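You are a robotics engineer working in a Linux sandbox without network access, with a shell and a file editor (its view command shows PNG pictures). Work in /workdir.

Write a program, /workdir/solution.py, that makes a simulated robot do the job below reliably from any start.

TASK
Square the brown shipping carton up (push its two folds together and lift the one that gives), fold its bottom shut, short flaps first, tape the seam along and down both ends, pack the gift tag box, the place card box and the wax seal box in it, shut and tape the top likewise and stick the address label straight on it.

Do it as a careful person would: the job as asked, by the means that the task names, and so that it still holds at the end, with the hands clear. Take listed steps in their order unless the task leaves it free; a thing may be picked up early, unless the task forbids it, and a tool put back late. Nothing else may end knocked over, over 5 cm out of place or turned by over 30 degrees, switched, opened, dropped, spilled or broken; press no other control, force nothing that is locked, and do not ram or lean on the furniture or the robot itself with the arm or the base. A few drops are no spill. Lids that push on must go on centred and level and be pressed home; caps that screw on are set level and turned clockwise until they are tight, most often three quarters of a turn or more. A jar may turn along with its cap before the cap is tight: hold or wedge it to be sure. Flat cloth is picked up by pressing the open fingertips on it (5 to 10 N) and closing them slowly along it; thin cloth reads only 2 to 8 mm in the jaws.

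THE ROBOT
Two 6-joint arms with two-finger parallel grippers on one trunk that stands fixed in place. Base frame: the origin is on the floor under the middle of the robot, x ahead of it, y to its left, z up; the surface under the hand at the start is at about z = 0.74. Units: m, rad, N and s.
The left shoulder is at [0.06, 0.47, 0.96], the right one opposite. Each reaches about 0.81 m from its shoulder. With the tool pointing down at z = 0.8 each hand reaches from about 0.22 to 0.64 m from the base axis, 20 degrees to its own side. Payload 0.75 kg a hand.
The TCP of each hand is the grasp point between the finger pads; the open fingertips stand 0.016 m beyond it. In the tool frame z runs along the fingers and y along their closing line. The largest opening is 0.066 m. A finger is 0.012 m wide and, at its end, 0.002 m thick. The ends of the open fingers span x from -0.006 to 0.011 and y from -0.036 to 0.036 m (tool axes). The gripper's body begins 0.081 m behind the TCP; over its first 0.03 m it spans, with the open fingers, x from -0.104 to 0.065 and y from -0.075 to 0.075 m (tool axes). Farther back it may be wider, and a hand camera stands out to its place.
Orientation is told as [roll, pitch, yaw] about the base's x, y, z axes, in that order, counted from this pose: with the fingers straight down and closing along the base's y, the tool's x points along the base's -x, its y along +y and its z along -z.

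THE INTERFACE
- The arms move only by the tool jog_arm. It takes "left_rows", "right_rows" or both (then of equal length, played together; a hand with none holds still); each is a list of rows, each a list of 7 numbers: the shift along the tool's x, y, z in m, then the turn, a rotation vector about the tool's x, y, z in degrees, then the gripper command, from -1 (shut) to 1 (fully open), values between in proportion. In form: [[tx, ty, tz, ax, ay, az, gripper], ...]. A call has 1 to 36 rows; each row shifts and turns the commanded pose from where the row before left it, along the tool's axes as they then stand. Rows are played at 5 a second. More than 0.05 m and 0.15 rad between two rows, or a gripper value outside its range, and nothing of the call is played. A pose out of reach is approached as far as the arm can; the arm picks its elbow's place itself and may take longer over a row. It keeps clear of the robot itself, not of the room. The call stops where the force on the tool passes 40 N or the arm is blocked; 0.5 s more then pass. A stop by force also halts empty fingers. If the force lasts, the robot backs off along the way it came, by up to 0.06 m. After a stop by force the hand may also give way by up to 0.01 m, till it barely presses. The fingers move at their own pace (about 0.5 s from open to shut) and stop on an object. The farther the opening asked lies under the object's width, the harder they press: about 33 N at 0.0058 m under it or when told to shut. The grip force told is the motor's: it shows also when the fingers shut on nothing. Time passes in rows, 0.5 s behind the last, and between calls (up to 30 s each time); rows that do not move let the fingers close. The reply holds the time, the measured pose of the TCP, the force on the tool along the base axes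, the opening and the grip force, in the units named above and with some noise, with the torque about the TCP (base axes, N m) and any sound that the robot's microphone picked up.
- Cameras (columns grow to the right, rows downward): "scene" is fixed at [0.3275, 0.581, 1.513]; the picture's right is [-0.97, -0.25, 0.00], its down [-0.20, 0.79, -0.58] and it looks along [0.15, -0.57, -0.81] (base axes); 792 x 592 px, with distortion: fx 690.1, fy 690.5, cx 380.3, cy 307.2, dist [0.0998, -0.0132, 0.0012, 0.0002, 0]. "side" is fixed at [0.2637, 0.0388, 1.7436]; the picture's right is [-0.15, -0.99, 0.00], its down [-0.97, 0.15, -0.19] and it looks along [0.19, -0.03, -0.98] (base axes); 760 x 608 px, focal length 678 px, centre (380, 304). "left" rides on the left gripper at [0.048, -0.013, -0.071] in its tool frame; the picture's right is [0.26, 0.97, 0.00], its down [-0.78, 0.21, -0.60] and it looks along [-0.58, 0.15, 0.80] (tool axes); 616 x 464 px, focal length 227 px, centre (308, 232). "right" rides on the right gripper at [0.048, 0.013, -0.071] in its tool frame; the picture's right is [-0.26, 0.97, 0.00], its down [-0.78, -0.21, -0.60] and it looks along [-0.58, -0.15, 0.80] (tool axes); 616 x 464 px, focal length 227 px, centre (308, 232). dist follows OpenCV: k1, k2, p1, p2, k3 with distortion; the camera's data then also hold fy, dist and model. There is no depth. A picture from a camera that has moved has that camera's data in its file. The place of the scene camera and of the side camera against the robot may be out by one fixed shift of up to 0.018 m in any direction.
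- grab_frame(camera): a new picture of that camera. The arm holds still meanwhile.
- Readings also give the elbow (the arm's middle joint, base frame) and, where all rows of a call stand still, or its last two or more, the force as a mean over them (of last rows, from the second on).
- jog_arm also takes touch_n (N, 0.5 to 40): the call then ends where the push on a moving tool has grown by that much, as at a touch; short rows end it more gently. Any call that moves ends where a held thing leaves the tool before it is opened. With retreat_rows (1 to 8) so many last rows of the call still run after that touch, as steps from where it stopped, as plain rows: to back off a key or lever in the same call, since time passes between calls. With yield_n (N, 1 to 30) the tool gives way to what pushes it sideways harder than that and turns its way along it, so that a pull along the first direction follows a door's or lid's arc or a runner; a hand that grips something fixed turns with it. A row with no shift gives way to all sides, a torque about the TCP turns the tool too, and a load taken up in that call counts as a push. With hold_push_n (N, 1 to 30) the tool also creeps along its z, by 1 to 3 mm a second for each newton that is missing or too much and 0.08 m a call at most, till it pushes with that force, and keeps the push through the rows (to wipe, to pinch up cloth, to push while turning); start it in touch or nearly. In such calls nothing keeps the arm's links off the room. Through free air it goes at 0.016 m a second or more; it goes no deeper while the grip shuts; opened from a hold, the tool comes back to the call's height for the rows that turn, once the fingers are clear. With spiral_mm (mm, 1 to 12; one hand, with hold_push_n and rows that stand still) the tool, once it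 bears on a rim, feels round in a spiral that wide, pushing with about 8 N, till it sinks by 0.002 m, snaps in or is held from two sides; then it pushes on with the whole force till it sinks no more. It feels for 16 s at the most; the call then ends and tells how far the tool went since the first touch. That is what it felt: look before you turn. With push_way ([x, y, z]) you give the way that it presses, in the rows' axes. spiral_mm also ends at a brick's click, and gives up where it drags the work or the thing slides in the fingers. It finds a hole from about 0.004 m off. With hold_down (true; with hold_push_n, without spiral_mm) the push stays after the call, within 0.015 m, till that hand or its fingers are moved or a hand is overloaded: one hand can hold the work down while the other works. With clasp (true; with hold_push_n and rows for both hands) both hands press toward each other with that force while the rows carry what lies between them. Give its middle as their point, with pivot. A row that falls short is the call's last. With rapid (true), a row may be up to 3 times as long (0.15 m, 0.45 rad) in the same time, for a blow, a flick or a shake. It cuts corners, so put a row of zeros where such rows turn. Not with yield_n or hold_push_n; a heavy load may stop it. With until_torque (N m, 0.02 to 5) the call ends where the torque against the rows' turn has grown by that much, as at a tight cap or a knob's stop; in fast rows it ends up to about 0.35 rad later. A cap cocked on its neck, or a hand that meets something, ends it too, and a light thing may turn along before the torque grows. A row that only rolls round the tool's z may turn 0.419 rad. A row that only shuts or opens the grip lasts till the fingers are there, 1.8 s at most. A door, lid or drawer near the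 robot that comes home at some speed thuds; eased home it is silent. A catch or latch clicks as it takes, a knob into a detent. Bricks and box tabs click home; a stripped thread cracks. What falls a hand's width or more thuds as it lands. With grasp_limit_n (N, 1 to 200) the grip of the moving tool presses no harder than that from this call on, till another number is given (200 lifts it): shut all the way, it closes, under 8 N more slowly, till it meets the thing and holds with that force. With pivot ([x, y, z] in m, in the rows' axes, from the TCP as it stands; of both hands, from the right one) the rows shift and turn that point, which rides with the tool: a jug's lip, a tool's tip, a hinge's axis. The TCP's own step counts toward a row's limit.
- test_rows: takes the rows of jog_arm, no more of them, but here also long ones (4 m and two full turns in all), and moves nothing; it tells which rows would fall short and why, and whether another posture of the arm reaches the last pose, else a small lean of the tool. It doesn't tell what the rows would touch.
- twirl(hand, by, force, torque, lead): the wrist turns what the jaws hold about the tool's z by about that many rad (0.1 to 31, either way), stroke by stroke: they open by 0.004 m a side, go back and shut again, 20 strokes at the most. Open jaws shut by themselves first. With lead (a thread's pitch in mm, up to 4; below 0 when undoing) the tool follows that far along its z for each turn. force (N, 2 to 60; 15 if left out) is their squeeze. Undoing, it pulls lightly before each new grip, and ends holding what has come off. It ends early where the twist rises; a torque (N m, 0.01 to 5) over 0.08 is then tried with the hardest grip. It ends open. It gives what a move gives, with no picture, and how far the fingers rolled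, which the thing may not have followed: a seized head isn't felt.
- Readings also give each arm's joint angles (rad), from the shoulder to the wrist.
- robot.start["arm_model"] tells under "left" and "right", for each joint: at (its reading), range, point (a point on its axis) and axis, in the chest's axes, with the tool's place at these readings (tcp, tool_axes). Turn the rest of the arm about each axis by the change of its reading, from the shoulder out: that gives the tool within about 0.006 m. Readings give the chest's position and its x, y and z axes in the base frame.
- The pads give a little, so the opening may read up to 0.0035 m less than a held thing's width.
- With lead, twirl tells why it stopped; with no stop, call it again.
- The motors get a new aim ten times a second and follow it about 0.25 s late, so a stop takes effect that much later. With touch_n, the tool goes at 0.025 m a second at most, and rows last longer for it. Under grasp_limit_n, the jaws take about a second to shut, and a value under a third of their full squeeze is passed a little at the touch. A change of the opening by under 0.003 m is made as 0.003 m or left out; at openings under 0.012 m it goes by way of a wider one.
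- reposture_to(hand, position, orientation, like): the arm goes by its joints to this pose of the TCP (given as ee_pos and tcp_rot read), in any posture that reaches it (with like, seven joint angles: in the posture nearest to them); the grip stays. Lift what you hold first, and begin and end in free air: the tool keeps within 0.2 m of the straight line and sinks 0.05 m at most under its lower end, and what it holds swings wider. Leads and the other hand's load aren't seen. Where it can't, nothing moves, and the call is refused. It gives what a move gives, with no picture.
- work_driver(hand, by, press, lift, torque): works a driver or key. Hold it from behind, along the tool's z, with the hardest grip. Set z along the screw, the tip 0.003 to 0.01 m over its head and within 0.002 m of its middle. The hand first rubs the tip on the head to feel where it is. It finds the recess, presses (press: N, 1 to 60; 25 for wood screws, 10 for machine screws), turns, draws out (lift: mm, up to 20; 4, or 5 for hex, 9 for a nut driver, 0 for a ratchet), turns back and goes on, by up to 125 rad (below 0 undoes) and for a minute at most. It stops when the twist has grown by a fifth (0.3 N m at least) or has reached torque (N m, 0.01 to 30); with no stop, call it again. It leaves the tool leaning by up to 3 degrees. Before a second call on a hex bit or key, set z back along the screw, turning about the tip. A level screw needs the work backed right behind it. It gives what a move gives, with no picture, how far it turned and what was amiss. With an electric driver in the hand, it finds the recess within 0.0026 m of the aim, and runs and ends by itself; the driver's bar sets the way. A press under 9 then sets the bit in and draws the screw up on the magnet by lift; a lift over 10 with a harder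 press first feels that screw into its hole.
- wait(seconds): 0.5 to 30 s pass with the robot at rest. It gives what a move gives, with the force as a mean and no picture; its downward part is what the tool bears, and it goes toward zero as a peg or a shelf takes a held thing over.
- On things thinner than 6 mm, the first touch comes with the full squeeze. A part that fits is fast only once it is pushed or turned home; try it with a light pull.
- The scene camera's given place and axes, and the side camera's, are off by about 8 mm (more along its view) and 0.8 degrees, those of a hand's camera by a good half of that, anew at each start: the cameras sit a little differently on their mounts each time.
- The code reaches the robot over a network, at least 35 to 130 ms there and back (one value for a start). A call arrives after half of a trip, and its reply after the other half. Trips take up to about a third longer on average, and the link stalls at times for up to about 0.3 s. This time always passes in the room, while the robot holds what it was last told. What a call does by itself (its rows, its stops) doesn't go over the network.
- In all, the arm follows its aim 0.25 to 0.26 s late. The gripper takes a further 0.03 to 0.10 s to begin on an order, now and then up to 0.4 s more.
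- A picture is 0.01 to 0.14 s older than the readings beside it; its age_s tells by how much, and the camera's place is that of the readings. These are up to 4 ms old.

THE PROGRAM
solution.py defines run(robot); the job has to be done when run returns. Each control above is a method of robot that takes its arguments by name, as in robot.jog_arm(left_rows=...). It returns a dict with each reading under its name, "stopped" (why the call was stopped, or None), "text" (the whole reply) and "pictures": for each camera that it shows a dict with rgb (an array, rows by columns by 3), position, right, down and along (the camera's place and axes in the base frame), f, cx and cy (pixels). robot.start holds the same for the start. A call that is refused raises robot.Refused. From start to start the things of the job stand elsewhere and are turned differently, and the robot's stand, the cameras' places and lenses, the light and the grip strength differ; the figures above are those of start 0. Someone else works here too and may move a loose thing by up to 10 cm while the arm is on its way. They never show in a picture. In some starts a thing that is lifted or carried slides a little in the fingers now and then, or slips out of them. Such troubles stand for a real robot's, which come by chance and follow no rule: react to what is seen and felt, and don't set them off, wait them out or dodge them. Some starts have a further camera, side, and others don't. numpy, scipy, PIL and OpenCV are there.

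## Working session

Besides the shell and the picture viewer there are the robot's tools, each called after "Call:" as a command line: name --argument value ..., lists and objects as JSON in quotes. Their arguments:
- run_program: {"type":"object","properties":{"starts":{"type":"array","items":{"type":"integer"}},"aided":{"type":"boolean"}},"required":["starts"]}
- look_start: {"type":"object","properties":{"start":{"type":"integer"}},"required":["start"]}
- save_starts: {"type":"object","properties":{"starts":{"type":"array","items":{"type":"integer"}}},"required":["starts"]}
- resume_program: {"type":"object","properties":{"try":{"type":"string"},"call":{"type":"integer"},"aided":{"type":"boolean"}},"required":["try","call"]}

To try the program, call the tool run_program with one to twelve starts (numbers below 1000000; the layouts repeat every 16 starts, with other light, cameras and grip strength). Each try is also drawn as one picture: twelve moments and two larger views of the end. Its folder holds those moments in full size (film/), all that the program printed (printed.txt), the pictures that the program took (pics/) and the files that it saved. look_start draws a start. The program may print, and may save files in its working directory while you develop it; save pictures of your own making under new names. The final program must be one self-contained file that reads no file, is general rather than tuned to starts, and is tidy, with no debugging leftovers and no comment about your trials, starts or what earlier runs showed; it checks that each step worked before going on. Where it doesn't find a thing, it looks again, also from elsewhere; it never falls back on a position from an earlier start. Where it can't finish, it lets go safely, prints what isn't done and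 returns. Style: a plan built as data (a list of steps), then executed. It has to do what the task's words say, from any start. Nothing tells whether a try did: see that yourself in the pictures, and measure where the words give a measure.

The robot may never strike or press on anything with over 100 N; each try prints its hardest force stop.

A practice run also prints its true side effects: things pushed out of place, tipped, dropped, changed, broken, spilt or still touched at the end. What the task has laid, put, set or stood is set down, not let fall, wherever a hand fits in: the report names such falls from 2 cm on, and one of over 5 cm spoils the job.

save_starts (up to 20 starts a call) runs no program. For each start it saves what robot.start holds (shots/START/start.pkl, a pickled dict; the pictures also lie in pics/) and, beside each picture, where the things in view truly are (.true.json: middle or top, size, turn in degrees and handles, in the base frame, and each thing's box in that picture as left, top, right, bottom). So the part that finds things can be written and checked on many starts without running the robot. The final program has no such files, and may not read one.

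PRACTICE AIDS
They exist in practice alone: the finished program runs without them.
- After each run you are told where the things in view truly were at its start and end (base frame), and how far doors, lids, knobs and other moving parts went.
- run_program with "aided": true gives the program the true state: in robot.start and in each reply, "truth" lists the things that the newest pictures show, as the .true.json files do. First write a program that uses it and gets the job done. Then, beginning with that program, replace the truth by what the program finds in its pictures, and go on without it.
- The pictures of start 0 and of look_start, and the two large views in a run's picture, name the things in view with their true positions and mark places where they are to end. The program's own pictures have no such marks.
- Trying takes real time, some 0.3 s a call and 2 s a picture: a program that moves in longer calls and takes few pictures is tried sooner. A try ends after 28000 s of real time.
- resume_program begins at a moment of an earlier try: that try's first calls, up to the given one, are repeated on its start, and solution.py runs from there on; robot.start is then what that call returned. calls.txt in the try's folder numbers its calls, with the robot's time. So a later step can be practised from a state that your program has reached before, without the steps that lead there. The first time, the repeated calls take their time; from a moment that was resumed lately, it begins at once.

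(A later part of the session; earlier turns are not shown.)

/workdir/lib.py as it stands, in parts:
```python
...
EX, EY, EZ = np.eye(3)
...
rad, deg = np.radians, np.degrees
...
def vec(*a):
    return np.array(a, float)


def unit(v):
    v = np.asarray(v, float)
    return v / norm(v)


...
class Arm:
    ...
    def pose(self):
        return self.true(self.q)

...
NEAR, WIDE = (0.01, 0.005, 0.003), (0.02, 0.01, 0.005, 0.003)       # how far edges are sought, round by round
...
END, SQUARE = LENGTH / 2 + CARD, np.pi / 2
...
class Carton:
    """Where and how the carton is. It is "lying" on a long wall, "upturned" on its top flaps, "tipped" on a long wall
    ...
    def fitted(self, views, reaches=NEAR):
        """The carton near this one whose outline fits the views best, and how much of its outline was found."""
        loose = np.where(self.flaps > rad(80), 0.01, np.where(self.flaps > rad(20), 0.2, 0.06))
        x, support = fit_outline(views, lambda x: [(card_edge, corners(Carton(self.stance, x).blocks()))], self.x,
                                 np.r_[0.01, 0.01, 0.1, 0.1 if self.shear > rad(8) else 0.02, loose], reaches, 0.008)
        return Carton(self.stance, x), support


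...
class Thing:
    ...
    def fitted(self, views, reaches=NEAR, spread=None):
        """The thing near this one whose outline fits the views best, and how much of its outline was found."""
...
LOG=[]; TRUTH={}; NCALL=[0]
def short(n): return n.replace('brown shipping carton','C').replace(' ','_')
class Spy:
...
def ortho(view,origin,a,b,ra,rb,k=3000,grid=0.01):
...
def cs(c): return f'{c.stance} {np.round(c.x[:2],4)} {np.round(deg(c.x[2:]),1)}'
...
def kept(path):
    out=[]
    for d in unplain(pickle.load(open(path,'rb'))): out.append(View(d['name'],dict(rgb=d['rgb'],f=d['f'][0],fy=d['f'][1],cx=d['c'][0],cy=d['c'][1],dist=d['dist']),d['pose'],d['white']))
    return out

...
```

```bash
cd /workdir && W=200 ./last 1
```

```text
## runs/079_start6
upturned [0.3746 0.0279] [-79.2  87.4  89.9  90.   89.8  90. ] (0.015, -15) 0.8931831188028514
[225] over lean 70 +0.1 miss [ 2 -1  1] true [135   0 -41] M -0.12 q [ 40  46 -44  69] gap 0.0216 C [0.303, 0.019] [90.1, 90.2] 
[226] start0 lean 72 +0.5 miss [2 0 0] true [127   1 -42] M -0.15 q [ 40  45 -44  70] gap 0.0216 C [0.303, 0.019] [90.1, 90.2] 
[227] start1 lean 73 -2.0 miss [ 3 -1 -1] true [122   0 -42] M -0.85 q [ 40  46 -44  73] gap 0.0221 C [0.303, 0.019] [90.1, 90.2] 
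[228]   >> ['heard: rip']
[228] start2 lean 72 -3.3 miss [-2  6 -3] true [121   6 -23] M -0.44 q [ 38  45 -44  73] gap 0.0221 C [0.303, 0.019] [90.1, 90.2] rip
[229] start3 lean 70 -3.4 miss [-4  8 -8] true [121   8  -3] M -0.55 q [ 36  46 -44  74] gap 0.0221 C [0.303, 0.019] [90.1, 90.2] 
[230] start4 lean 68 -0.9 miss [-5  6 -7] true [113   7   9] M -0.29 q [ 34  46 -43  75] gap 0.0219 C [0.303, 0.019] [90.1, 90.3] 
[231] start5 lean 66 -0.3 miss [ 5  2 -3] true [112   3   8] M -0.30 q [ 32  50 -44  73] gap 0.0219 C [0.303, 0.019] [90.1, 90.3] 
[232] start6 lean 67 -0.4 miss [ 0  3 -1] true [108   3  18] M -0.15 q [ 32  49 -43  74] gap 0.0219 C [0.303, 0.019] [90.1, 90.3] 
[233] start7 lean 68 -0.7 miss [ 1  1 -3] true [95  2 16] M 0.04 q [ 30  52 -44  74] gap 0.0216 C [0.303, 0.019] [90.1, 90.3] 
[234]   >> ['heard: rip']
[234] start8 lean 68 -0.3 miss [4 4 6] true [93  5 16] M -0.19 q [ 30  52 -44  74] gap 0.0219 C [0.303, 0.019] [90.3, 90.3] rip
[235]   >> ['heard: rip']
[235] start9 lean 73 -0.9 miss [5 3 6] true [64  4 16] M -0.56 q [ 29  53 -44  77] gap 0.0219 C [0.303, 0.019] [90.3, 90.3] rip
[236] aside lean 74 -0.6 miss [3 3 6] true [61  3 16] M -0.50 q [ 29  53 -44  78] gap 0.0219 C [0.304, 0.019] [90.3, 90.3] 
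[237]   >> ['heard: rip']
[237] along0 lean 77 -0.7 miss [5 3 6] true [39  2 16] M -0.55 q [ 26  56 -44  78] gap 0.0219 C [0.304, 0.019] [90.3, 90.3] rip
[238]   >> ['heard: rip']
[238] along1 lean 78 -1.0 miss [6 3 7] true [-5  3 16] M -0.20 q [ 18  69 -45  76] gap 0.0219 C [0.304, 0.019] [90.3, 90.3] rip
[239]   >> ['heard: rip']
[239] along2 lean 77 -0.8 miss [7 4 6] true [-50   5  16] M -0.21 q [  9  82 -45  72] gap 0.0219 C [0.304, 0.019] [90.3, 90.3] rip
[240]   >> ['heard: rip']
[240] along3 lean 78 -0.8 miss [5 2 6] true [-92   3  16] M -0.13 q [  1  92 -46  70] gap 0.0219 C [0.304, 0.019] [90.3, 90.3] rip
[241] along4 lean 70 -0.6 miss [1 5 4] true [-92   5  16] M 0.02 q [ -6 102 -47  61] gap 0.0219 C [0.304, 0.019] [90.3, 90.3] 
[242] along5 lean 60 -0.7 miss [1 2 3] true [-92   3  15] M -0.19 q [-15 115 -51  51] gap 0.0219 C [0.304, 0.019] [90.3, 90.3] 
[243] along6 lean 50 -0.7 miss [2 1 2] true [-91   2  15] M -0.23 q [-22 127 -59  42] gap 0.0219 C [0.304, 0.019] [90.3, 90.3] 
[244] along7 lean 40 -0.3 miss [1 2 1] true [-94   3  14] M -0.30 q [-28 139 -73  32] gap 0.0219 C [0.304, 0.019] [90.3, 90.3] 
[252]   >> ['heard: rip']
[252] edge0 lean 31 -2.6 miss [0 3 3] true [-90   6  15] M -0.87 q [-31 147 -93  26] gap 0.0219 C [0.304, 0.019] [90.3, 90.3] rip
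[253] edge1 lean 29 -2.8 miss [1 0 2] true [-102    3   14] M -0.93 q [ -34  152 -105   23] gap 0.0219 C [0.304, 0.019] [90.3, 90.3] 
[254] edge2 lean 30 -0.3 miss [ -6   2 -11] true [-124    4   -2] M -0.14 q [ -36  155 -114   21] gap 0.0219 C [0.304, 0.019] [90.3, 90.3] 
[255] edge3 lean 28 -0.1 miss [-3  1 -6] true [-129    3    3] M -0.00 q [ -38  158 -121   22] gap 0.0216 C [0.304, 0.019] [90.3, 90.3] 
[256] edge4 lean 27 +1.9 miss [-1  2 -5] true [-125    6  -13] M 0.08 q [ -35  159 -126   25] gap 0.0219 C [0.304, 0.019] [90.3, 90.3] 
[257]   >> ['heard: rip']
[257] down lean 27 +9.0 miss [ 4 -4 -6] true [-124   -4  -35] M 0.63 q [ -31  158 -130   29] gap 0.0243 C [0.303, 0.018] [90.3, 90.3] rip
[258] down0 lean 27 +10.0 miss [ 5 -6 -4] true [-125   -6  -49] M 0.59 q [ -28  159 -128   33] gap 0.0243 C [0.303, 0.018] [90.3, 90.3] 
[259] down1 lean 27 +10.6 miss [ 6 -6 -4] true [-123   -8  -65] M 0.56 q [ -25  159 -122   37] gap 0.0246 C [0.303, 0.02] [90.3, 90.3] 
[260] cut lean 35 +11.0 miss [ 8 -6  1] true [-124   -8  -57] M 0.43 q [ -28  152 -107   29] gap 0.0246 C [0.305, 0.024] [90.3, 90.3] 
[261]   >> ['heard: snap']
[261] cut lean 41 +11.0 miss [ 7 -5 -2] true [-128   -7  -57] M 0.36 q [-26 146 -90  27] gap 0.0246 C [0.305, 0.024] [90.3, 90.2] snap
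[262] away lean 49 +8.8 miss [ 2  1 -5] true [-150    2  -59] M -0.06 q [-26 140 -64  27] gap 0.024 C [0.304, 0.026] [90.2, 90.2] 
[263] away lean 42 +8.6 miss [0 3 0] true [-135    3   90] M -0.14 q [-36 124 -46  43] gap 0.024 C [0.304, 0.026] [90.2, 90.2] 
(np.float32(0.9914567), np.float32(0.99981046), np.float32(0.9999801))
```

View /workdir/runs/079_start6/shots.png

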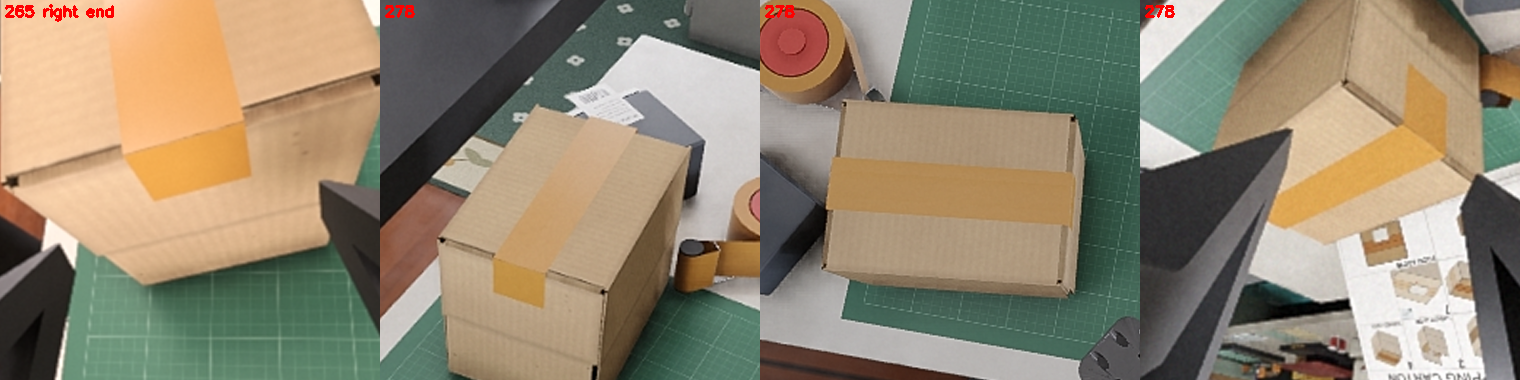

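```bash
cd /workdir && cat > t.py <<'E'
from lib import *
import pickle
out=[]
for run in (75,77,79):
    d=f'runs/{run:03d}_start6/'; V=kept(d+'views_end.pkl'); L=pickle.load(open(d+'log.pkl','rb'))
    K=Carton('upturned',np.r_[0.38,0.03,rad(vec(-81,90,90,90,90,90))]); K,s=K.fitted(V,WIDE); K,s=K.fitted(V,WIDE); print(cs(K),s)
    row=[]
    for k in (1,-1):
        for v in V:
            if unit(v.pose.p-K.top-k*END*K.u)@(k*K.u)>0.2:
                im=ortho(v,K.top+k*END*K.u,K.w,EZ,(-0.04,0.04),(-0.08,0.01),k=3000); cv2.putText(im,f'{run} {k} {v.name}',(10,260),0,0.5,(0,0,0)); row.append(im)
    out.append(np.hstack((row+[row[0]*0]*4)[:4]))
cv2.imwrite('v/a.png',np.vstack(out))
for e in L:
    for t in e['rep'].get('truth',[]):
        if t['name']=='brown shipping carton' and e['n']>258: print(e['n'],e['name'],e['hands'],t['centre'],t['yaw'],end=' | ')
E
python3 t.py
```

```text
upturned [0.3811 0.021 ] [-84.1  90.   90.   90.   90.4  89.9] 0.6889671361502347
upturned [0.3865 0.0273] [-80.6  88.5  89.4  90.   90.2  89.9] 0.6714975845410628
upturned [0.3871 0.0292] [-84.   89.8  89.9  90.   90.3  89.9] 0.6525323910482921
259 jog_arm ['left'] [0.303, 0.02, 0.863] -79.0 | 260 jog_arm ['left'] [0.305, 0.024, 0.861] -79.0 | 261 jog_arm ['left'] [0.305, 0.024, 0.861] -79.0 | 262 jog_arm ['left', 'right'] [0.304, 0.026, 0.861] -79.0 | 263 jog_arm ['left'] [0.304, 0.026, 0.861] -79.0 | 264 jog_arm ['right'] [0.304, 0.026, 0.861] -79.0 | 265 grab_frame [] [0.304, 0.026, 0.861] -79.0 | 266 jog_arm ['left'] [0.306, 0.022, 0.861] -80.0 | 267 jog_arm ['left'] [0.315, 0.023, 0.861] -84.0 | 268 jog_arm ['left'] [0.315, 0.023, 0.861] -84.0 | 269 jog_arm ['left'] [0.315, 0.023, 0.861] -84.0 | 270 jog_arm ['left'] [0.315, 0.023, 0.861] -84.0 | 271 jog_arm ['left'] [0.315, 0.023, 0.861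] -84.0 | 272 jog_arm ['left', 'right'] [0.315, 0.023, 0.861] -84.0 | 273 reposture_to [] [0.315, 0.023, 0.861] -84.0 | 274 jog_arm ['left', 'right'] [0.315, 0.023, 0.861] -84.0 | 275 grab_frame [] [0.315, 0.023, 0.861] -84.0 | 276 grab_frame [] [0.315, 0.023, 0.861] -84.0 | 277 grab_frame [] [0.315, 0.023, 0.861] -84.0 | 278 grab_frame [] [0.315, 0.023, 0.861] -84.0 | 
```

View /workdir/v/a.png

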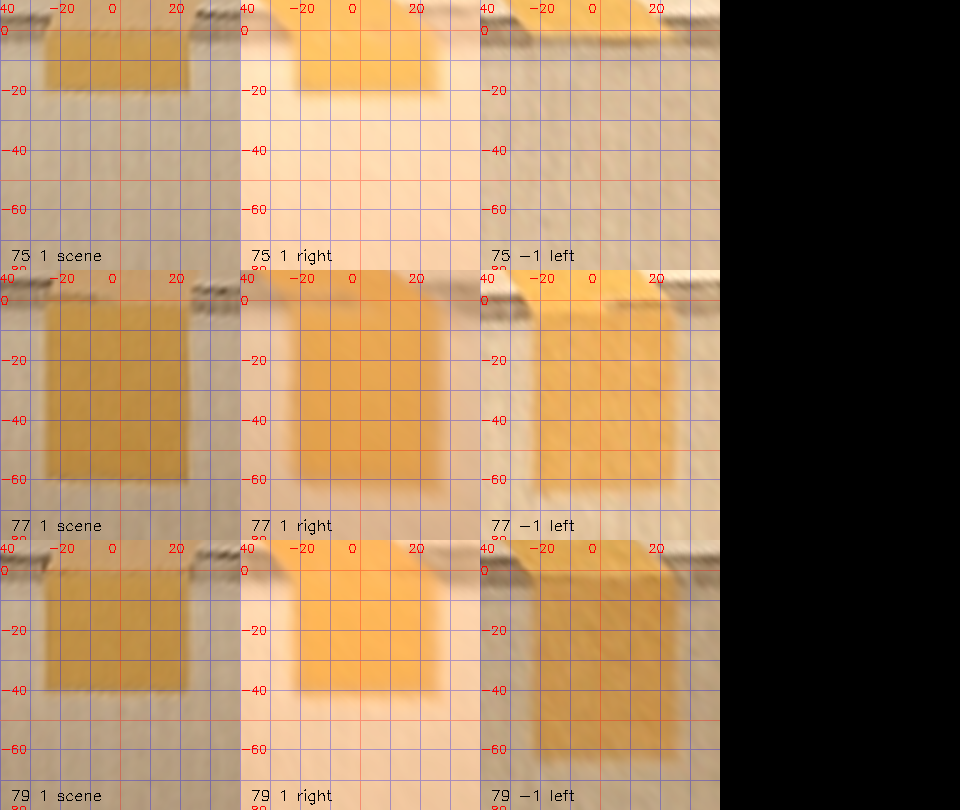

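```bash
cd /workdir && cat src/g_site.py src/j_pack.py
```

```text
# ---------------------------------------------------------------- where the carton should be

REACH = 0.585                                           # how far from the shoulder a wrist works well
DETOUR = 1.2                                            # what it costs to have the carton moved once more
FIELD_CORNER, FIELD_STEP = vec(0.1, -0.6, TABLE), 0.004


def lack(margin, wanted):
    """A cost that is 0 while a margin is as wide as wanted, and 1 when it is used up."""
    return np.maximum(0, 1 - margin / wanted) ** 2


def room_field(cell):
    """On a grid over the table: how far it is to the nearest thing other than the carton."""
    x, y, z = (low + np.arange(0, size, FIELD_STEP) for low, size in zip(FIELD_CORNER, (0.7, 1.2, 0.12)))
    field = np.inf
    for pose, half in cell.obstacles("carton"):
        beside = (np.abs((table_grid(x, y, TABLE) - pose.p) @ pose.R) - half)[..., :2].max(-1)
        field = np.minimum(field, np.maximum(beside[..., None], z - pose.p[2] - half[2]))
    return field


def site_costs(cell, carton, sites, hands=(), blocks=()):
    """How badly each site (x, y, yaw) suits some work, which is told for the carton where it is: the carton has to be on
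    the table, the hands ([(arm, pose)]) at ease, and all of them and the further blocks clear of the other things."""
    turns = Rotation.from_euler("z", sites[:, 2:] - carton.x[2]).as_matrix()

    def moved(points, which=slice(None)):
        return (np.reshape(points, (-1, 3)) - carton.x[:3] * (1, 1, 0)) @ turns[which].swapaxes(1, 2) + sites[which, None] * (1, 1, 0)

    cost = lack(moved(carton.feet())[..., 0].min(1) - cell.edge, 0.015)
    for arm in {arm for arm, _ in hands}:
        poses = [pose for other, pose in hands if other is arm]
        places, axes = moved([pose.p for pose in poses]) - arm.error[6:9], turns[:, None] @ [pose.R for pose in poses]
        cost += lack(REACH - norm(places - HAND * axes[..., 2] - shoulder(arm.hand), axis=-1).max(1), 0.02)
        cost += lack(arm.ease(solutions(arm.hand, places, axes) - arm.error[:6]).max(0).min(1) - 0.1, 0.12)
    blocks = [*carton.blocks(), *blocks]
    points = np.vstack([surface(blocks, 0.02), *corners(blocks), *(pose(hand_points()) for _, pose in hands)])
    points, room, field = points[points[:, 2] < TABLE + 0.11], np.full(len(sites), -0.03), room_field(cell)
    for some in np.array_split(np.flatnonzero(cost < cost.min() + 5), 20):
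        room[some] = map_coordinates(field, (moved(points, some) - FIELD_CORNER).T / FIELD_STEP, order=0, mode="nearest").min(0)
    return cost + lack(room, 0.02) + 2 * lack(room, 0.007)


def best_site(cell, carton, needs, wishes=()):
    """The carton at the best site, and how much better that is than where it is. The needs, and the wishes of later
    work, are functions that give the costs of sites."""
    axes = np.arange(cell.edge + 0.04, 0.6, 0.014), np.arange(-0.2, 0.26, 0.014), rad(np.arange(-105, -54, 5))
    sites = np.vstack([np.stack(np.meshgrid(*axes), -1).reshape(-1, 3), carton.x[:3]])
    costs = 2 * norm(sites[:, :2] - carton.x[:2], axis=1) + 0.5 * np.abs(wrap(sites[:, 2] - carton.x[2]))
    costs += sum(need(cell, carton, sites) for need in needs) + sum(np.minimum(DETOUR, wish(cell, carton, sites)) for wish in wishes)
    return carton.at(sites[costs.argmin()]), costs[-1] - costs.min()


def holding(*hands):
    """The need to keep these holds ((arm, pose)) on the carton."""
    return lambda cell, carton, sites: site_costs(cell, carton, sites, hands)


def slide(cell, arms, carton, site, lead=0.0, speed=0.05):
    """The hands, as they hold the carton, take it over the table to a site."""
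    distance, turn = carton.level.gap(site.level)
    steps = np.linspace(0, 1, int(max(distance / 0.02, turn / 0.1)) + 2)[1:]
    paths = {arm: [carton.level.toward(site.level, t) @ carton.level.inv() @ arm.goal for t in steps] for arm in arms}
    cell.move({arm: [pose.pushing(arm.push + lead * unit(path[-1].p - arm.goal.p)) for pose in path] for arm, path in paths.items()}, speed)
    cell.things["carton"] = site


def flap_holds(cell, carton):
    """For each hand that is to slide the open carton, the poses in which it may pinch a short flap by its free edge."""
    if carton.stance == "lying":
        up = carton.level.R @ vec(np.cos(carton.shear), 0, np.sin(carton.shear))
        point = carton.pose((-LENGTH / 2 - 0.001, 0.026 - HEIGHT / 2 - FLAP, 0.001)) + 0.105 * up
        return {cell.right: [tips_at(point, aim(carton.w * np.cos(rad(lean)) - up * np.sin(rad(lean)), roll * up))
                             for lean in (48, 38, 56) for roll in (-1, 1)]}
    flaps = {arm: carton.hinge(2 + arm.side) @ Pose(R=rot(carton.flaps[2 + arm.side] * EY)) for arm in (cell.left, cell.right)}
    return {arm: [tips_at(flap((FLAP - 0.022) * EZ), aim(carton.w * np.sin(rad(lean)) - flap.R[:, 2] * np.cos(rad(lean)), roll * carton.w))
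                  for lean, roll in ((20, -1), (20, 1), (32, -1), (5, -1), (-12, -1))] for arm, flap in flaps.items()}


def bring(cell, need, *wishes):
    """If the open carton is badly placed for some work, takes it by its short flaps and slides it to a better site."""
    carton = cell.carton
    if need(cell, carton, carton.x[None, :3])[0] < 0.6 * DETOUR:
        return carton
    holds = flap_holds(cell, carton)
    site, gain = best_site(cell, carton, [need, holding(*((arm, poses[0]) for arm, poses in holds.items()))], wishes)
    if gain < 0.6 * DETOUR:
        return carton
    ways, shift, arms = [], site.level @ carton.level.inv(), list(holds)
    for arm, poses in holds.items():
        arm.grip = grip_for(0.03)
        paths = [[backed(hold, 0.06) + 0.04 * EZ, backed(hold, 0.06), hold, shift @ hold, backed(shift @ hold, 0.05)] for hold in poses]
        ways.append(Way(arm, paths, cell.obstacles("carton") + cell.table))
    cell.approach("carton", *ways)
    cell.move({way.arm: way.path[2] for way in ways}, 0.06)
    cell.pinch(*arms)
    slide(cell, arms, cell.carton, site, 1.5)
    cell.move({arm: eased([arm.goal]) for arm in arms})
    cell.release(arms, 0.025)
    cell.move({arm: backed(arm.goal, 0.06) for arm in arms}, 0.1)
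    return cell.locate(cell.carton)


# ---------------------------------------------------------------- taking things and packing the boxes

FLOOR = TABLE + 0.0065                                  # of the upright carton
SLOTS = dict(zip(BOXES, ((0.056, 18), (-0.054, -18), (0.0, 0))))        # where along the carton, and how far the hand rolls


def lowest(blocks):
    return np.vstack(corners(blocks))[:, 2].min()


def grasp_path(arm, thing, hold, lean):
    """Down to a grasp and up again. The hand leans by a rotation vector, told in the thing's frame."""
    upright = thing.pose @ hold
    grasp, inward = tips_at(upright(TIP), rot(thing.pose.R @ lean) @ upright.R), -outward(arm, upright.p)
    return [grasp + (0.12 * EZ + 0.03 * inward), grasp + 0.04 * EZ, grasp, grasp + 0.04 * EZ, grasp + (0.18 * EZ + 0.06 * inward)]


def take(cell, arm, name, options, opening, force):
    """Grasps a thing by the best of these (hold, lean) and lifts it."""
    thing, arm.grip = cell.known(name), grip_for(opening)
    way = Way(arm, [grasp_path(arm, thing, *option) for option in options], cell.obstacles(name, "board"), 0.17)
    cell.approach(name, way)
    cell.move({arm: way.path[2] + 0.03 * EZ})
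    cell.move({arm: way.path[2]}, 0.08)
    cell.grip(arm, 0, 6, grasp_limit_n=force)
    if abs(arm.opening - KINDS[name].width) > 0.008:
        cell.release([arm], opening)
        raise Trouble(f"the fingers have missed the {name}")
    cell.carry(arm, name, options[way.choice][0])
    arm.grasp = way.path[2]
    cell.move({arm: way.path[3:]}, 0.12)


def put_back(cell, arm):
    """Sets what an arm carries down where it was taken."""
    thing = cell.things[arm.carried]
    down = arm.grasp + (lowest(thing.blocks()) - lowest(placed(arm.grasp, arm.held))) * EZ
    above = down + (0.16 * EZ - 0.05 * outward(arm, down.p))
    cell.begin(Way(arm, [[above, down + 0.04 * EZ, down]]))
    cell.move({arm: down.pushing(-10 * arm.load[0] * EZ)}, 0.05)
    arm.push = np.zeros(3)
    cell.release([arm], arm.opening + 0.022)
    cell.move({arm: [down + 0.05 * EZ, above]}, 0.12)


def box_hold(name):
    """The hold on a box that has the fingertips 0.042 m beyond the carton's middle when the box lies near its far wall."""
    half = KINDS[name].blocks[0][1]
    return tips_at(vec(0, half[1] - 0.025, half[2] - 0.012), aim(slant(EY, 26), -EY))


def packing_path(carton, name, held):
    """From over the open carton down to a box's slot, with the held blocks just on the floor."""
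    (along, roll), half = SLOTS[name], KINDS[name].blocks[0][1]

    def at(along, roll, height):
        box = carton.level @ Pose((along, 0.067 - half[1], 0.03), rot(-rad(roll) * EY))
        hand = box @ box_hold(name)
        shift = np.clip(box.p - hand(held[0][0].p), -0.01, 0.01) * (1, 1, 0)
        return hand + (shift + (FLOOR + height - lowest(placed(hand, held))) * EZ)

    return [at(0, -12, 0.2), at(0, -12, 0.175), at(0, -8, 0.12), at(0.6 * along, roll, 0.06), at(along, roll, 0.03), at(along, roll, 0)]


def packing_costs(cell, carton, sites):
    paths = [packing_path(carton, name, placed(box_hold(name).inv(), KINDS[name].blocks)) for name in BOXES if name in cell.things]
    return site_costs(cell, carton, sites, [(cell.right, pose) for path in paths for pose in path[1::2]])


def seen_inside(cell, name):
    """Whether the right hand's camera shows at least 3 square centimetres of the box's colour low in the carton."""
    places = cell.carton.level(table_grid(np.arange(-0.1, 0.1, 0.002), np.arange(-0.07, 0.07, 0.002), 0.03).reshape(-1, 3))
    return np.sum(agreement(cell.views("right"), KINDS[name].patches[0][0], places) > 0.4) * 0.002 ** 2 > 0.0003


def pack(cell, name):
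    """The right hand takes a box from the board and sets it down in the carton."""
    arm = cell.right
    cell.known("carton")
    if arm.carried != name:
        bring(cell, packing_costs)
        holds = [Pose(R=rot(turn * EZ)) @ box_hold(name) for turn in (0, np.pi)]
        take(cell, arm, name, [(hold, rad(lean) * EY) for lean in (0, 12, -12) for hold in holds], 0.066, 12)
    cell.check_hold(arm)
    way = Way(arm, [packing_path(cell.carton, name, arm.held)])
    cell.approach("carton", way)
    cell.move({arm: way.path[2:4]}, 0.15)
    cell.settle(arm)
    cell.move({arm: way.path[4:]}, 0.05)
    cell.release([arm], KINDS[name].width + 0.008)
    cell.move({arm: way.path[-2:2:-1]}, 0.1)
    inside = seen_inside(cell, name)
    cell.move({arm: way.path[2::-1]}, 0.15)
    if not inside:
        raise Trouble(f"the {name} is not to be seen in the carton")
    del cell.things[name]
```

```bash
cd /workdir && cat src/h_square.py src/i_turn.py src/k_fold.py src/m_label.py
```

```text
# ---------------------------------------------------------------- squaring the carton up

SHEARS = (2, 20, 35, 50, 65, 85)
FIRST_BEND, LAST_BEND = 100, 136                        # the creases keep about 35 and 86 degrees of these


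def on_ledge(carton, forward, height):
    """The shut fingertips before the flat carton, where its lowest flap stands out from under the others."""
    return tips_at(carton.level((0.025, forward - 0.13, height)), aim(slant(carton.w, 43), -carton.u))


def on_lower_flap(carton):
    """The open fingertips on the lowest flap of the slanted carton."""
    R = aim(slant(carton.w, 53), -EZ)
    return Pose(carton.level((0, -0.107, CARD)) - R @ vec(0.008, 0, 0.016), R)


def at_fold(carton, angle):
    """The corner of the shut fingertips at the right fold, with the right wall lifted so far."""
    R, t = aim(slant(-carton.u, 14 + 0.8 * angle), carton.u), rad(angle)
    return Pose(carton.level((0.106 + 0.148 * np.cos(t), -0.03, 0.148 * np.sin(t) - 0.002)) - R @ vec(-0.001, 0, 0.016), R)


def on_wall(carton, angle):
    """The shut fingertips on the right wall, lifted so far."""
    wall = carton.pose @ Pose(LENGTH / 2 * EX, rot(-rad(angle) * EY))
    return tips_at(wall((0.135, -0.028, -0.004)), aim(slant(-carton.u, min(60, 15 + 0.8 * angle)), carton.u))


def bending_costs(cell, carton, sites):
    pin = on_lower_flap(carton)
    hands = [(cell.left, pin), (cell.left, pin + (0.025 * EZ - 0.022 * carton.w)),
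             (cell.right, on_wall(carton, LAST_BEND)), (cell.right, on_wall(carton, 35) + 0.04 * carton.u)]
    return site_costs(cell, carton.sheared(38), sites, hands + rolling_hands(cell, carton.sheared(86)), carton.sheared(LAST_BEND).blocks())


def lifting_costs(cell, carton, sites):
    hands = [(cell.left, on_ledge(carton, 0, 0.005)), (cell.right, at_fold(carton, 2) + 0.008 * carton.u),
             (cell.right, at_fold(carton, 45)), (cell.right, on_wall(carton, FIRST_BEND)),
             (cell.right, flap_holds(cell, carton.sheared(38))[cell.right][0])]
    return site_costs(cell, carton, sites, hands, carton.sheared(FIRST_BEND + 6).blocks())


def on_flat(carton, arm):
    """The open fingertips on the flat carton, near the fold on the hand's side."""
    point = carton.level((0.085 - 0.125 * arm.side, -0.03, 0.007))
    return tips_at(point, aim(slant(outward(arm, point), 13), -outward(arm, point)))


def drag_flat(cell, carton, site):
    """Both hands press on the flat carton and draw it to a site."""
    ways = []
    for arm in (cell.left, cell.right):
        touch, arm.grip = on_flat(carton, arm), 0.5
        ways.append(Way(arm, [[touch + 0.09 * EZ, touch + 0.025 * EZ, touch + 0.003 * EZ, touch.pushing(-6 * EZ)]]))
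    cell.approach("carton", *ways)
    cell.move({way.arm: way.path[2:] for way in ways}, 0.04)
    slide(cell, [cell.left, cell.right], cell.carton, site, 3, 0.04)
    cell.move({way.arm: [way.arm.goal + 0.002 * EZ, way.arm.goal + 0.08 * EZ] for way in ways}, 0.1)
    return cell.locate(site)


def lift_fold(cell):
    """The left hand pins the lowest flap down; the right one pushes the right fold in, lifts it and bends the walls up."""
    left, right = cell.left, cell.right
    carton = cell.known("carton", *map(cell.carton.sheared, SHEARS))
    if carton.shear > rad(14):
        return
    site, gain = best_site(cell, carton, [lifting_costs, holding(*((arm, on_flat(carton, arm)) for arm in (left, right)))], [bending_costs])
    if gain > 0.8 * DETOUR:
        carton = drag_flat(cell, carton, site)
    left.grip = right.grip = -1.0

    def touches(carton):
        return {left: on_ledge(carton, -0.001, 0.002), right: at_fold(carton, 1.7) + 0.009 * carton.u}

    cell.approach("carton", *(Way(arm, [[touch + 0.1 * EZ, touch + 0.02 * EZ, touch]]) for arm, touch in touches(carton).items()))
    carton = cell.carton
    cell.move({arm: [touch + 0.004 * EZ, touch.pushing(-4 * EZ)] for arm, touch in touches(carton).items()}, 0.03)
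    rise = {arm: np.clip(arm.miss[2], -0.004, 0.004) * EZ for arm in (left, right)}
    cell.move({left: on_ledge(carton, 0, 0.008) + rise[left], right: touches(carton)[right] + (rise[right] + 0.002 * EZ)}, 0.03)
    cell.settle(left)
    pin = on_ledge(carton, 0.016, 0.005) + rise[left]
    cell.move({left: [pin + 0.003 * EZ, pin.pushing(1.5 * carton.w - 8 * EZ)]}, 0.02)
    arc = [(at_fold(carton, angle) + rise[right]).pushing(-3 * carton.u) for angle in (2, 8, 18, 30, 45, 60)]
    cell.move({right: arc[:4]}, 0.04)
    lifted, support = cell.spot(cell.views(), [carton.sheared(28), carton], 0.03)
    if support >= SEEN and lifted.shear > rad(14):
        cell.move({right: arc[4:] + [on_wall(carton, angle).pushing(-2 * carton.u) for angle in range(70, FIRST_BEND + 1, 10)]}, 0.07)
        cell.call("wait", seconds=1)
        cell.move({right: [on_wall(carton, angle) for angle in (85, 70, 55, 40)]}, 0.1)
    else:
        cell.move({right: eased(arc[2::-1])}, 0.05)
    cell.move({left: [pin + 0.003 * EZ, pin + (0.025 * EZ - 0.014 * carton.w), pin + (0.12 * EZ - 0.03 * carton.w)],
               right: [right.goal, right.goal + (0.03 * carton.u + 0.02 * EZ), right.goal + (0.04 * carton.u + 0.12 * EZ)]}, 0.12)
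    if cell.locate(*map(carton.sheared, (35, 50, 20, 2))).shear < rad(14):
        raise Trouble("the carton is still flat")


def bend_square(cell):
    """The left hand holds the lower wall; the right one bends the others far over, so that they spring back to upright."""
    left, right = cell.left, cell.right
    lift_fold(cell)
    carton = cell.carton
    if carton.shear > rad(80):
        return
    carton = bring(cell, bending_costs)
    left.grip, right.grip = 1.0, -1.0
    u, w, pin = carton.u, carton.w, on_lower_flap(carton)
    arc = [on_wall(carton, angle).pushing(-2 * u) for angle in np.linspace(deg(carton.shear), LAST_BEND, 11)]
    back = [on_wall(carton, angle) for angle in (120, 105, 90, 78)]
    hold = Way(left, [[pin + (0.14 * EZ - 0.05 * w), pin + (0.025 * EZ - 0.022 * w), pin + 0.008 * EZ, pin, pin.pushing(-10 * EZ)]])
    bend = Way(right, [[arc[0] + (0.05 * u + 0.12 * EZ), arc[0] + 0.04 * u] + arc + back + [back[-1] + (0.06 * u + 0.1 * EZ)]])
    cell.approach("carton", hold, bend)
    cell.move({left: hold.path[2:]}, 0.05)
    cell.move({right: bend.path[2:-5]}, 0.1)
    cell.call("wait", seconds=8)
    cell.move({right: bend.path[-5:-1]}, 0.1)
    cell.move({left: hold.path[3::-1], right: bend.path[-1]}, 0.12)
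    if cell.locate(*map(cell.carton.sheared, SHEARS[::-1])).shear < rad(76):
        raise Trouble("the carton is not square")
# ---------------------------------------------------------------- turning the carton over

def rolling_hold(carton, lean=25):
    """In the lying carton's frame: the pose in which the left hand pinches the upper of the flaps toward the robot."""
    point = vec(WIDTH * np.cos(carton.shear) - 0.018, 0.026 - HEIGHT / 2 - FLAP, WIDTH * np.sin(carton.shear) + CARD / 2)
    return tips_at(point, aim(heading(rad(90 - lean)), -EX))


def rolled(carton):
    """The carton as it stands when it has been rolled away from the robot, and the point that it rolls on."""
    stance, end = ("upturned", HEIGHT / 2 + FLAP) if carton.stance == "lying" else ("upright", HEIGHT / 2 + CARD)
    middle = carton.level((WIDTH / 2 * np.cos(carton.shear), end + CARD + WIDTH / 2, 0))
    return Carton(stance, np.r_[middle[:2], carton.x[2:4]]), vec(0, end, -CARD)


def rolling_path(carton, site, hold):
    pivot, start, end = rolled(carton)[1], carton.pose @ hold, site.pose @ hold
    path = [backed(start, 0.045) + 0.08 * EZ, backed(start, 0.045), start]
    for angle in range(6, 91, 6):
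        t = np.clip((angle - 12) / 60, 0, 1)
        R = carton.level.toward(site.level, t).R @ rot(-rad(angle) * EX)
        path.append(Pose(carton.pose(pivot) * (1 - t) + site.pose(pivot) * t - R @ pivot, R) @ hold)
    return path + [backed(end, 0.05)]


def rolling_hands(cell, carton):
    """The left hand's poses as it begins to roll the lying carton."""
    path = rolling_path(carton, rolled(carton)[0], rolling_hold(carton))
    return [(cell.left, path[k]) for k in (1, 2, 5)]


def roll_up(cell, stance):
    """The left hand takes the lying carton by a flap, and rolls it onto its far end at a site that suits the work to come."""
    arm, carton = cell.left, cell.carton
    if carton.stance != stance:
        carton = cell.known("carton", rolled(carton)[0])
    if carton.stance == stance:
        return
    standing = rolled(carton)[0]
    work = [packing_costs] * (stance == "upright") + [closing_costs, taping_costs]
    site = best_site(cell, standing, [holding((arm, standing.pose @ rolling_hold(carton))), work[0]], work[1:])[0]
    arm.grip = 0.2
    way = Way(arm, [rolling_path(carton, site, rolling_hold(carton, lean)) for lean in (25, 33, 15, 41)], cell.obstacles("carton"))
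    cell.approach("carton", way)
    cell.move({arm: way.path[2]}, 0.08)
    cell.pinch(arm)
    cell.move({arm: way.path[3:-1]}, 0.1)
    cell.release([arm], 0.04)
    cell.move({arm: way.path[-1]}, 0.1)
    cell.things["carton"] = site
    if cell.locate(site, carton).stance != stance:
        raise Trouble("the carton has not stayed standing")


def tipped(carton):
    """The upturned carton as it lies when it has been tipped away from the robot."""
    middle = carton.level((WIDTH / 2 * np.cos(carton.shear), WIDTH / 2 + CARD + FLAP + HEIGHT / 2, 0))
    return Carton("tipped", np.r_[middle[:2], carton.x[2], np.pi - carton.shear])


def tipping_path(carton, site, arm):
    """The shut fingertips press on an end wall, at its upper near corner, and go round the carton's far foot, which they
    draw over the table so that the carton comes to lie at the site."""
    first = carton.level @ Pose((WIDTH / 2 + CARD) * EY)
    last = site.level @ tipped(carton).level.inv() @ first

    def at(angle, force=0.0, off=0.0):
        foot = first.toward(last, np.clip((angle - 8) / 52, 0, 1)) @ Pose(R=rot(-rad(angle) * EX))
        point, inward = foot((-arm.side * (END + off) - 0.057 / np.tan(carton.shear), 0.015 - WIDTH, 0.15)), arm.side * foot.R[:, 0]
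        return tips_at(point, aim(slant(inward, 80), foot.R[:, 1])).pushing(force * inward)

    return ([at(0, off=0.04) + 0.09 * EZ, at(0, off=0.02), at(0)] + [at(angle, 8) for angle in range(0, 91, 5)]
            + [at(90), at(90, off=0.025), at(90, off=0.04) + 0.1 * EZ])


def tip_over(cell):
    """Both hands clasp the taped carton by its ends and tip it onto its far wall."""
    carton, arms = cell.carton, (cell.left, cell.right)
    if carton.stance == "upturned":
        carton = cell.known("carton", tipped(carton))
    if carton.stance == "tipped":
        return
    lying = tipped(carton)
    hands = [(arm, pose) for arm in arms for pose in tipping_path(carton, lying, arm)[-10::4]]
    site = best_site(cell, lying, [holding(*hands, *rolling_hands(cell, lying))])[0]
    cell.left.grip = cell.right.grip = -1.0
    ways = [Way(arm, [tipping_path(carton, site, arm)]) for arm in arms]
    cell.approach("carton", *ways)
    for first, last, speed in ((2, 4, 0.04), (4, -2, 0.08), (-2, None, 0.15)):
        cell.move({way.arm: way.path[first:last] for way in ways}, speed)
    carton, cell.things["carton"] = cell.carton, site
    if cell.locate(site, carton).stance != "tipped":
        raise Trouble("the carton has not tipped over")


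# ---------------------------------------------------------------- folding an end shut

def on_flap(carton, k, angle, radius, shift, R, force=0.0, off=0.0, finger=0.0):
    """The pose that pushes on a standing carton's flap, folded so far, at that distance from its crease."""
    hinge, t = carton.hinge(k), rad(angle)
    normal = hinge.R @ vec(-np.cos(t), 0, np.sin(t))
    point = hinge(radius * vec(np.sin(t), 0, np.cos(t))) + (CARD / 2 + off) * normal + shift
    return pressing(point, normal, R, finger).pushing(-force * normal)


def flap_path(carton, k, last, radius, shift, axes, force, finger=0.0):
    """From clear above a flap onto it, and round with it to the last angle; axes(angle) gives the hand's axes."""
    first = min(deg(carton.flaps[k]), last - 20)

    def at(angle, force=0.0, off=0.0):
        return on_flap(carton, k, angle, radius, shift, axes(angle), force, off, finger)

    angles = np.linspace(first, last, int((last - first) / 12) + 2)
    return [at(first, off=0.03) + 0.04 * EZ, at(first, off=0.018)] + [at(a, force * min(1, (a - first) / 45)) for a in angles]


def short_path(carton, arm, last, across):
    inward = arm.side * carton.u
    return flap_path(carton, 2 + arm.side, last, 0.05, across * carton.w, lambda a: aim(slant(inward, 50 - a / 8), -inward), 5)


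def holding_path(carton, arm):
    """One open finger presses the short flap on its side down; then the hand rights itself, a finger on each flap."""
    inward, k, where = arm.side * carton.u, 2 + arm.side, 0.046 * carton.w

    def axes(lean):
        return aim(rot(rad(10) * carton.u) @ slant(inward, lean), -carton.w)

    finger = -0.0345 * np.sign(axes(0)[:, 1] @ inward)
    path = flap_path(carton, k, 97, 0.0725, where, lambda a: axes(28), 3.5, finger)
    path += [on_flap(carton, k, 97, 0.0725, where, axes(lean), force, 0, finger) for lean, force in ((17, 3.5), (6, 7))]
    return path + [path[-1] + 0.015 * EZ, path[-1] + (0.1 * EZ - 0.04 * outward(arm, carton.top))]


def long_flap_hold(carton, arm, k, angle, lean=65, roll=-1):
    """The pose that pinches a long flap, folded so far, by its end on the hand's side."""
    inward, flap = arm.side * carton.u, carton.hinge(k) @ Pose(R=rot(rad(angle) * EY))
    z = inward * np.sin(rad(lean)) - flap.R[:, 2] * np.cos(rad(lean))
    return tips_at(flap(0.048 * EZ) - 0.08 * inward, aim(z, roll * flap.R[:, 2]))


def pinching_way(cell, arm, k):
    """The fingers take a long flap by its end, turn it about its crease and let it come back half way."""
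    carton, paths, arm.grip = cell.carton, [], grip_for(0.03)
    angles = np.linspace(min(deg(carton.flaps[k]), 50), 78, 9)
    for how in ((65, -1), (65, 1), (75, -1), (75, 1)):
        start, *poses = (long_flap_hold(carton, arm, k, angle, *how) for angle in (*angles, 68, 58, 48))
        pushing = [pose.pushing(-(3 + angle / 25) * EZ) for pose, angle in zip(poses, angles[1:])]
        paths.append([backed(start, 0.045) + 0.03 * EZ, backed(start, 0.045), start] + pushing + poses[-3:])
    return Way(arm, paths, cell.obstacles("carton"))


def folding_costs(cell, carton, sites, holder, helper):
    """The costs of shutting an end with one hand as the holder of the short flaps."""
    hands = [(holder, pose) for pose in holding_path(carton, holder)[-3:-1]]
    hands += [(arm, pose) for arm in (holder, helper) for pose in short_path(carton, arm, 100, 0)[1::5]]
    hands += [(arm, long_flap_hold(carton, arm, k, angle)) for arm, k in ((helper, 0), (holder, 2)) for angle in (0, 78)]
    return site_costs(cell, carton, sites, hands)


def closing_costs(cell, carton, sites):
    return np.minimum(folding_costs(cell, carton, sites, cell.left, cell.right), folding_costs(cell, carton, sites, cell.right, cell.left))


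def fold_states(carton):
    return [carton.folded(*angles) for angles in ((0, 57, 0, 57), (42, 88, 42, 88), (42, 88, 0, 88), (0, 0, 0, 0))]


def fold_short_flaps(cell):
    """Both hands fold the short flaps in together. They spring back half way."""
    carton = cell.known("carton", *fold_states(cell.carton))
    if carton.flaps[1::2].min() > rad(40):
        return
    carton = bring(cell, closing_costs, taping_costs)
    cell.left.grip = cell.right.grip = -1.0
    ways = [Way(arm, [short_path(carton, arm, 100, 0)]) for arm in (cell.left, cell.right)]
    cell.approach("carton", *ways)
    cell.move({way.arm: way.path[2:] for way in ways}, 0.1)
    cell.call("wait", seconds=3)
    cell.move({way.arm: eased(way.path[:-4:-1]) + [way.path[-3] + (0.06 * EZ - 0.02 * way.arm.side * carton.u)] for way in ways}, 0.12)
    cell.things["carton"] = cell.carton.folded(0, 57, 0, 57)
    if cell.locate(*fold_states(cell.carton)[::3]).flaps[1::2].min() < rad(40):
        raise Trouble("the short flaps have not stayed folded")


def hold_short_flaps(cell, holder, helper):
    """Both hands press the short flaps down, and the holder takes both over. Returns the path by which it is to leave."""
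    carton, holder.grip, helper.grip = cell.carton, 1.0, -1.0
    hold, press = Way(holder, [holding_path(carton, holder)]), Way(helper, [short_path(carton, helper, 93, -0.02)])
    cell.approach("carton", hold, press)
    cell.move({holder: hold.path[2:-4], helper: press.path[2:]}, 0.08)
    cell.move({holder: hold.path[-4:-2]}, 0.05)
    cell.move({helper: [helper.goal + 0.01 * EZ, helper.goal + (0.07 * EZ - 0.06 * helper.side * carton.u)]}, 0.1)
    return hold.path[-2:]


def turn_long_flap(cell, way, last):
    cell.move({way.arm: way.path[2]}, 0.08)
    cell.pinch(way.arm)
    cell.move({way.arm: way.path[3:last]}, 0.1)


def fold_long_flaps(cell):
    """One hand holds the short flaps down while the other folds the near long flap over them; then it folds the far flap.
    With both flaps in their fingers, the hands slide the carton to a better site for taping if there is need."""
    carton, arms = cell.known("carton", *fold_states(cell.carton)), (cell.left, cell.right)
    holder, helper = min(arms, arms[::-1], key=lambda pair: folding_costs(cell, carton, carton.x[None, :3], *pair)[0])
    if carton.flaps[1::2].min() < rad(80) or carton.flaps[0] < rad(25):
        leaving = hold_short_flaps(cell, holder, helper)
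        near = pinching_way(cell, helper, 0)
        cell.begin(near)
        turn_long_flap(cell, near, -3)
        cell.move({holder: leaving}, 0.1)
    else:
        near = pinching_way(cell, helper, 0)
        cell.approach("carton", near)
        turn_long_flap(cell, near, -3)
    cell.things["carton"] = cell.carton.folded(78, 88, deg(cell.carton.flaps[2]), 88)
    far = pinching_way(cell, holder, 2)
    cell.begin(far)
    turn_long_flap(cell, far, 5)
    cell.move({helper: near.path[-3:], holder: far.path[5:-3]}, 0.1)
    cell.call("wait", seconds=6)
    cell.move({holder: far.path[-3:]}, 0.1)
    carton = cell.things["carton"] = cell.carton.folded(42, 88, 42, 88)
    site, gain = best_site(cell, carton, [taping_costs, holding(*((arm, arm.goal) for arm in arms))])
    if gain > 0.6:
        slide(cell, arms, carton, site, 2)
    cell.release(arms, 0.02)
    cell.move({arm: backed(arm.goal, 0.05) for arm in arms}, 0.1)
    flaps = cell.locate(cell.carton, *fold_states(cell.carton)[::2]).flaps
    if flaps[::2].min() < rad(25) or flaps[1::2].min() < rad(78):
        raise Trouble("the long flaps have not stayed over the short ones")


# ---------------------------------------------------------------- the address label

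def label_axes(ahead, slope, swing, roll):
    """The hand's axes with the label's end between the pads: it runs ahead and down, and the hand is swung in its plane."""
    R = aim(slant(ahead, slope), roll * np.cross(ahead, EZ))
    return rot(roll * rad(swing) * R[:, 1]) @ R


def label_place(carton):
    """The label's frame on the near top flap, along the seam."""
    return Pose(carton.top - 0.04 * carton.w, carton.level.R @ rot(-SQUARE * EZ))


def laying_path(carton, swing, roll):
    """The label's far end comes down first and the rest follows it; then the fingers draw back."""
    steps = ((-0.013, 0.09), (-0.013, 0.055), (-0.013, 0.04), (-0.0244, 0.009), (-0.045, 0.009), (-0.06, 0.012), (-0.08, 0.04))
    return [tips_at(label_place(carton)((0, along, height)), label_axes(carton.u, 55, swing, roll)) for along, height in steps]


def smoothing_path(carton, lean):
    """The fingertips press the label's far end, its middle and its near end."""
    def press(along, force, height):
        touch = pressing(label_place(carton)(along * EY), EZ, aim(slant(-carton.u, lean), -carton.u))
        return [touch + height * EZ, touch, touch.pushing(-force * EZ), touch, touch + height * EZ]

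    far, middle, near = press(0.028, 6, 0.012), press(0.003, 9, 0.008), press(-0.026, 6, 0.025)
    return [far[0] + (0.05 * EZ + 0.01 * carton.u)] + far + middle + [middle[1] + 0.025 * EZ] + near + [near[-1] + 0.04 * EZ]


def take_label(cell):
    """The left hand pinches the label's free end and peels it off the feeder."""
    arm, feeder = cell.left, cell.known("label feeder")
    ahead, arm.grip, paths = feeder.pose.R[:, 1], grip_for(0.03), []
    options = [(slope, swing, roll) for slope in (55, 45, 35, 27) for swing in (0, 25, -25) for roll in (1, -1)
               if Way(arm, [laying_path(cell.carton, swing, roll)]).ease > 0.1]
    for option in options:
        grasp = tips_at(feeder.pose((0, -0.072, 0.0765)), label_axes(ahead, *option))
        paths.append([grasp + (0.06 * EZ - 0.03 * ahead), grasp + -0.028 * ahead, grasp, grasp + 0.006 * EZ,
                      grasp + (0.03 * EZ - 0.01 * ahead), grasp + 0.09 * EZ])
    way = Way(arm, paths, cell.obstacles("label feeder"), 0.15)
    cell.approach("label feeder", way)
    cell.move({arm: way.path[2]}, 0.04)
    arm.grip = -1.0
    cell.move({arm: way.path[3]}, 0.008)
    cell.stay([arm], 3)
    cell.move({arm: way.path[4:]}, 0.04)
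    cell.label_hold = options[way.choice][1:]
    if agreement(cell.views(*cell.fixed, "left"), is_dark, cell.things["label feeder"].pose(FEEDER.patches[1][1])).mean() < 0.05:
        cell.release([arm], 0.03)
        raise Trouble("the label has not come off the feeder")
    cell.carry(arm, "label")


def stick_label(cell):
    """The left hand lays the label on the top; the right one presses it on, and holds it while the left one lets go."""
    left, right = cell.left, cell.right
    carton = cell.known("carton")
    if not left.carried:
        take_label(cell)
    lay = Way(left, [laying_path(carton, *cell.label_hold)])
    cell.approach("carton", lay)
    cell.move({left: lay.path[2:4]}, 0.03)
    right.grip = grip_for(0.02)
    press = Way(right, [smoothing_path(cell.carton, lean) for lean in (12, 22, 32, 42)])
    cell.begin(press)
    cell.move({right: press.path[2:9]}, 0.035)
    cell.release([left], 0.012)
    cell.move({left: lay.path[4:]}, 0.03)
    cell.move({right: press.path[9:]}, 0.04)
    cell.watch(carton.top)
    views = cell.views()
    carton = cell.locate(cell.carton, views=views)
    label, support = Thing("label", label_place(carton)).fitted(views, WIDE)
    if support < SEEN or label.pose.gap(label_place(carton))[1] > rad(10):
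        raise Trouble("the label does not lie straight on the top")
```

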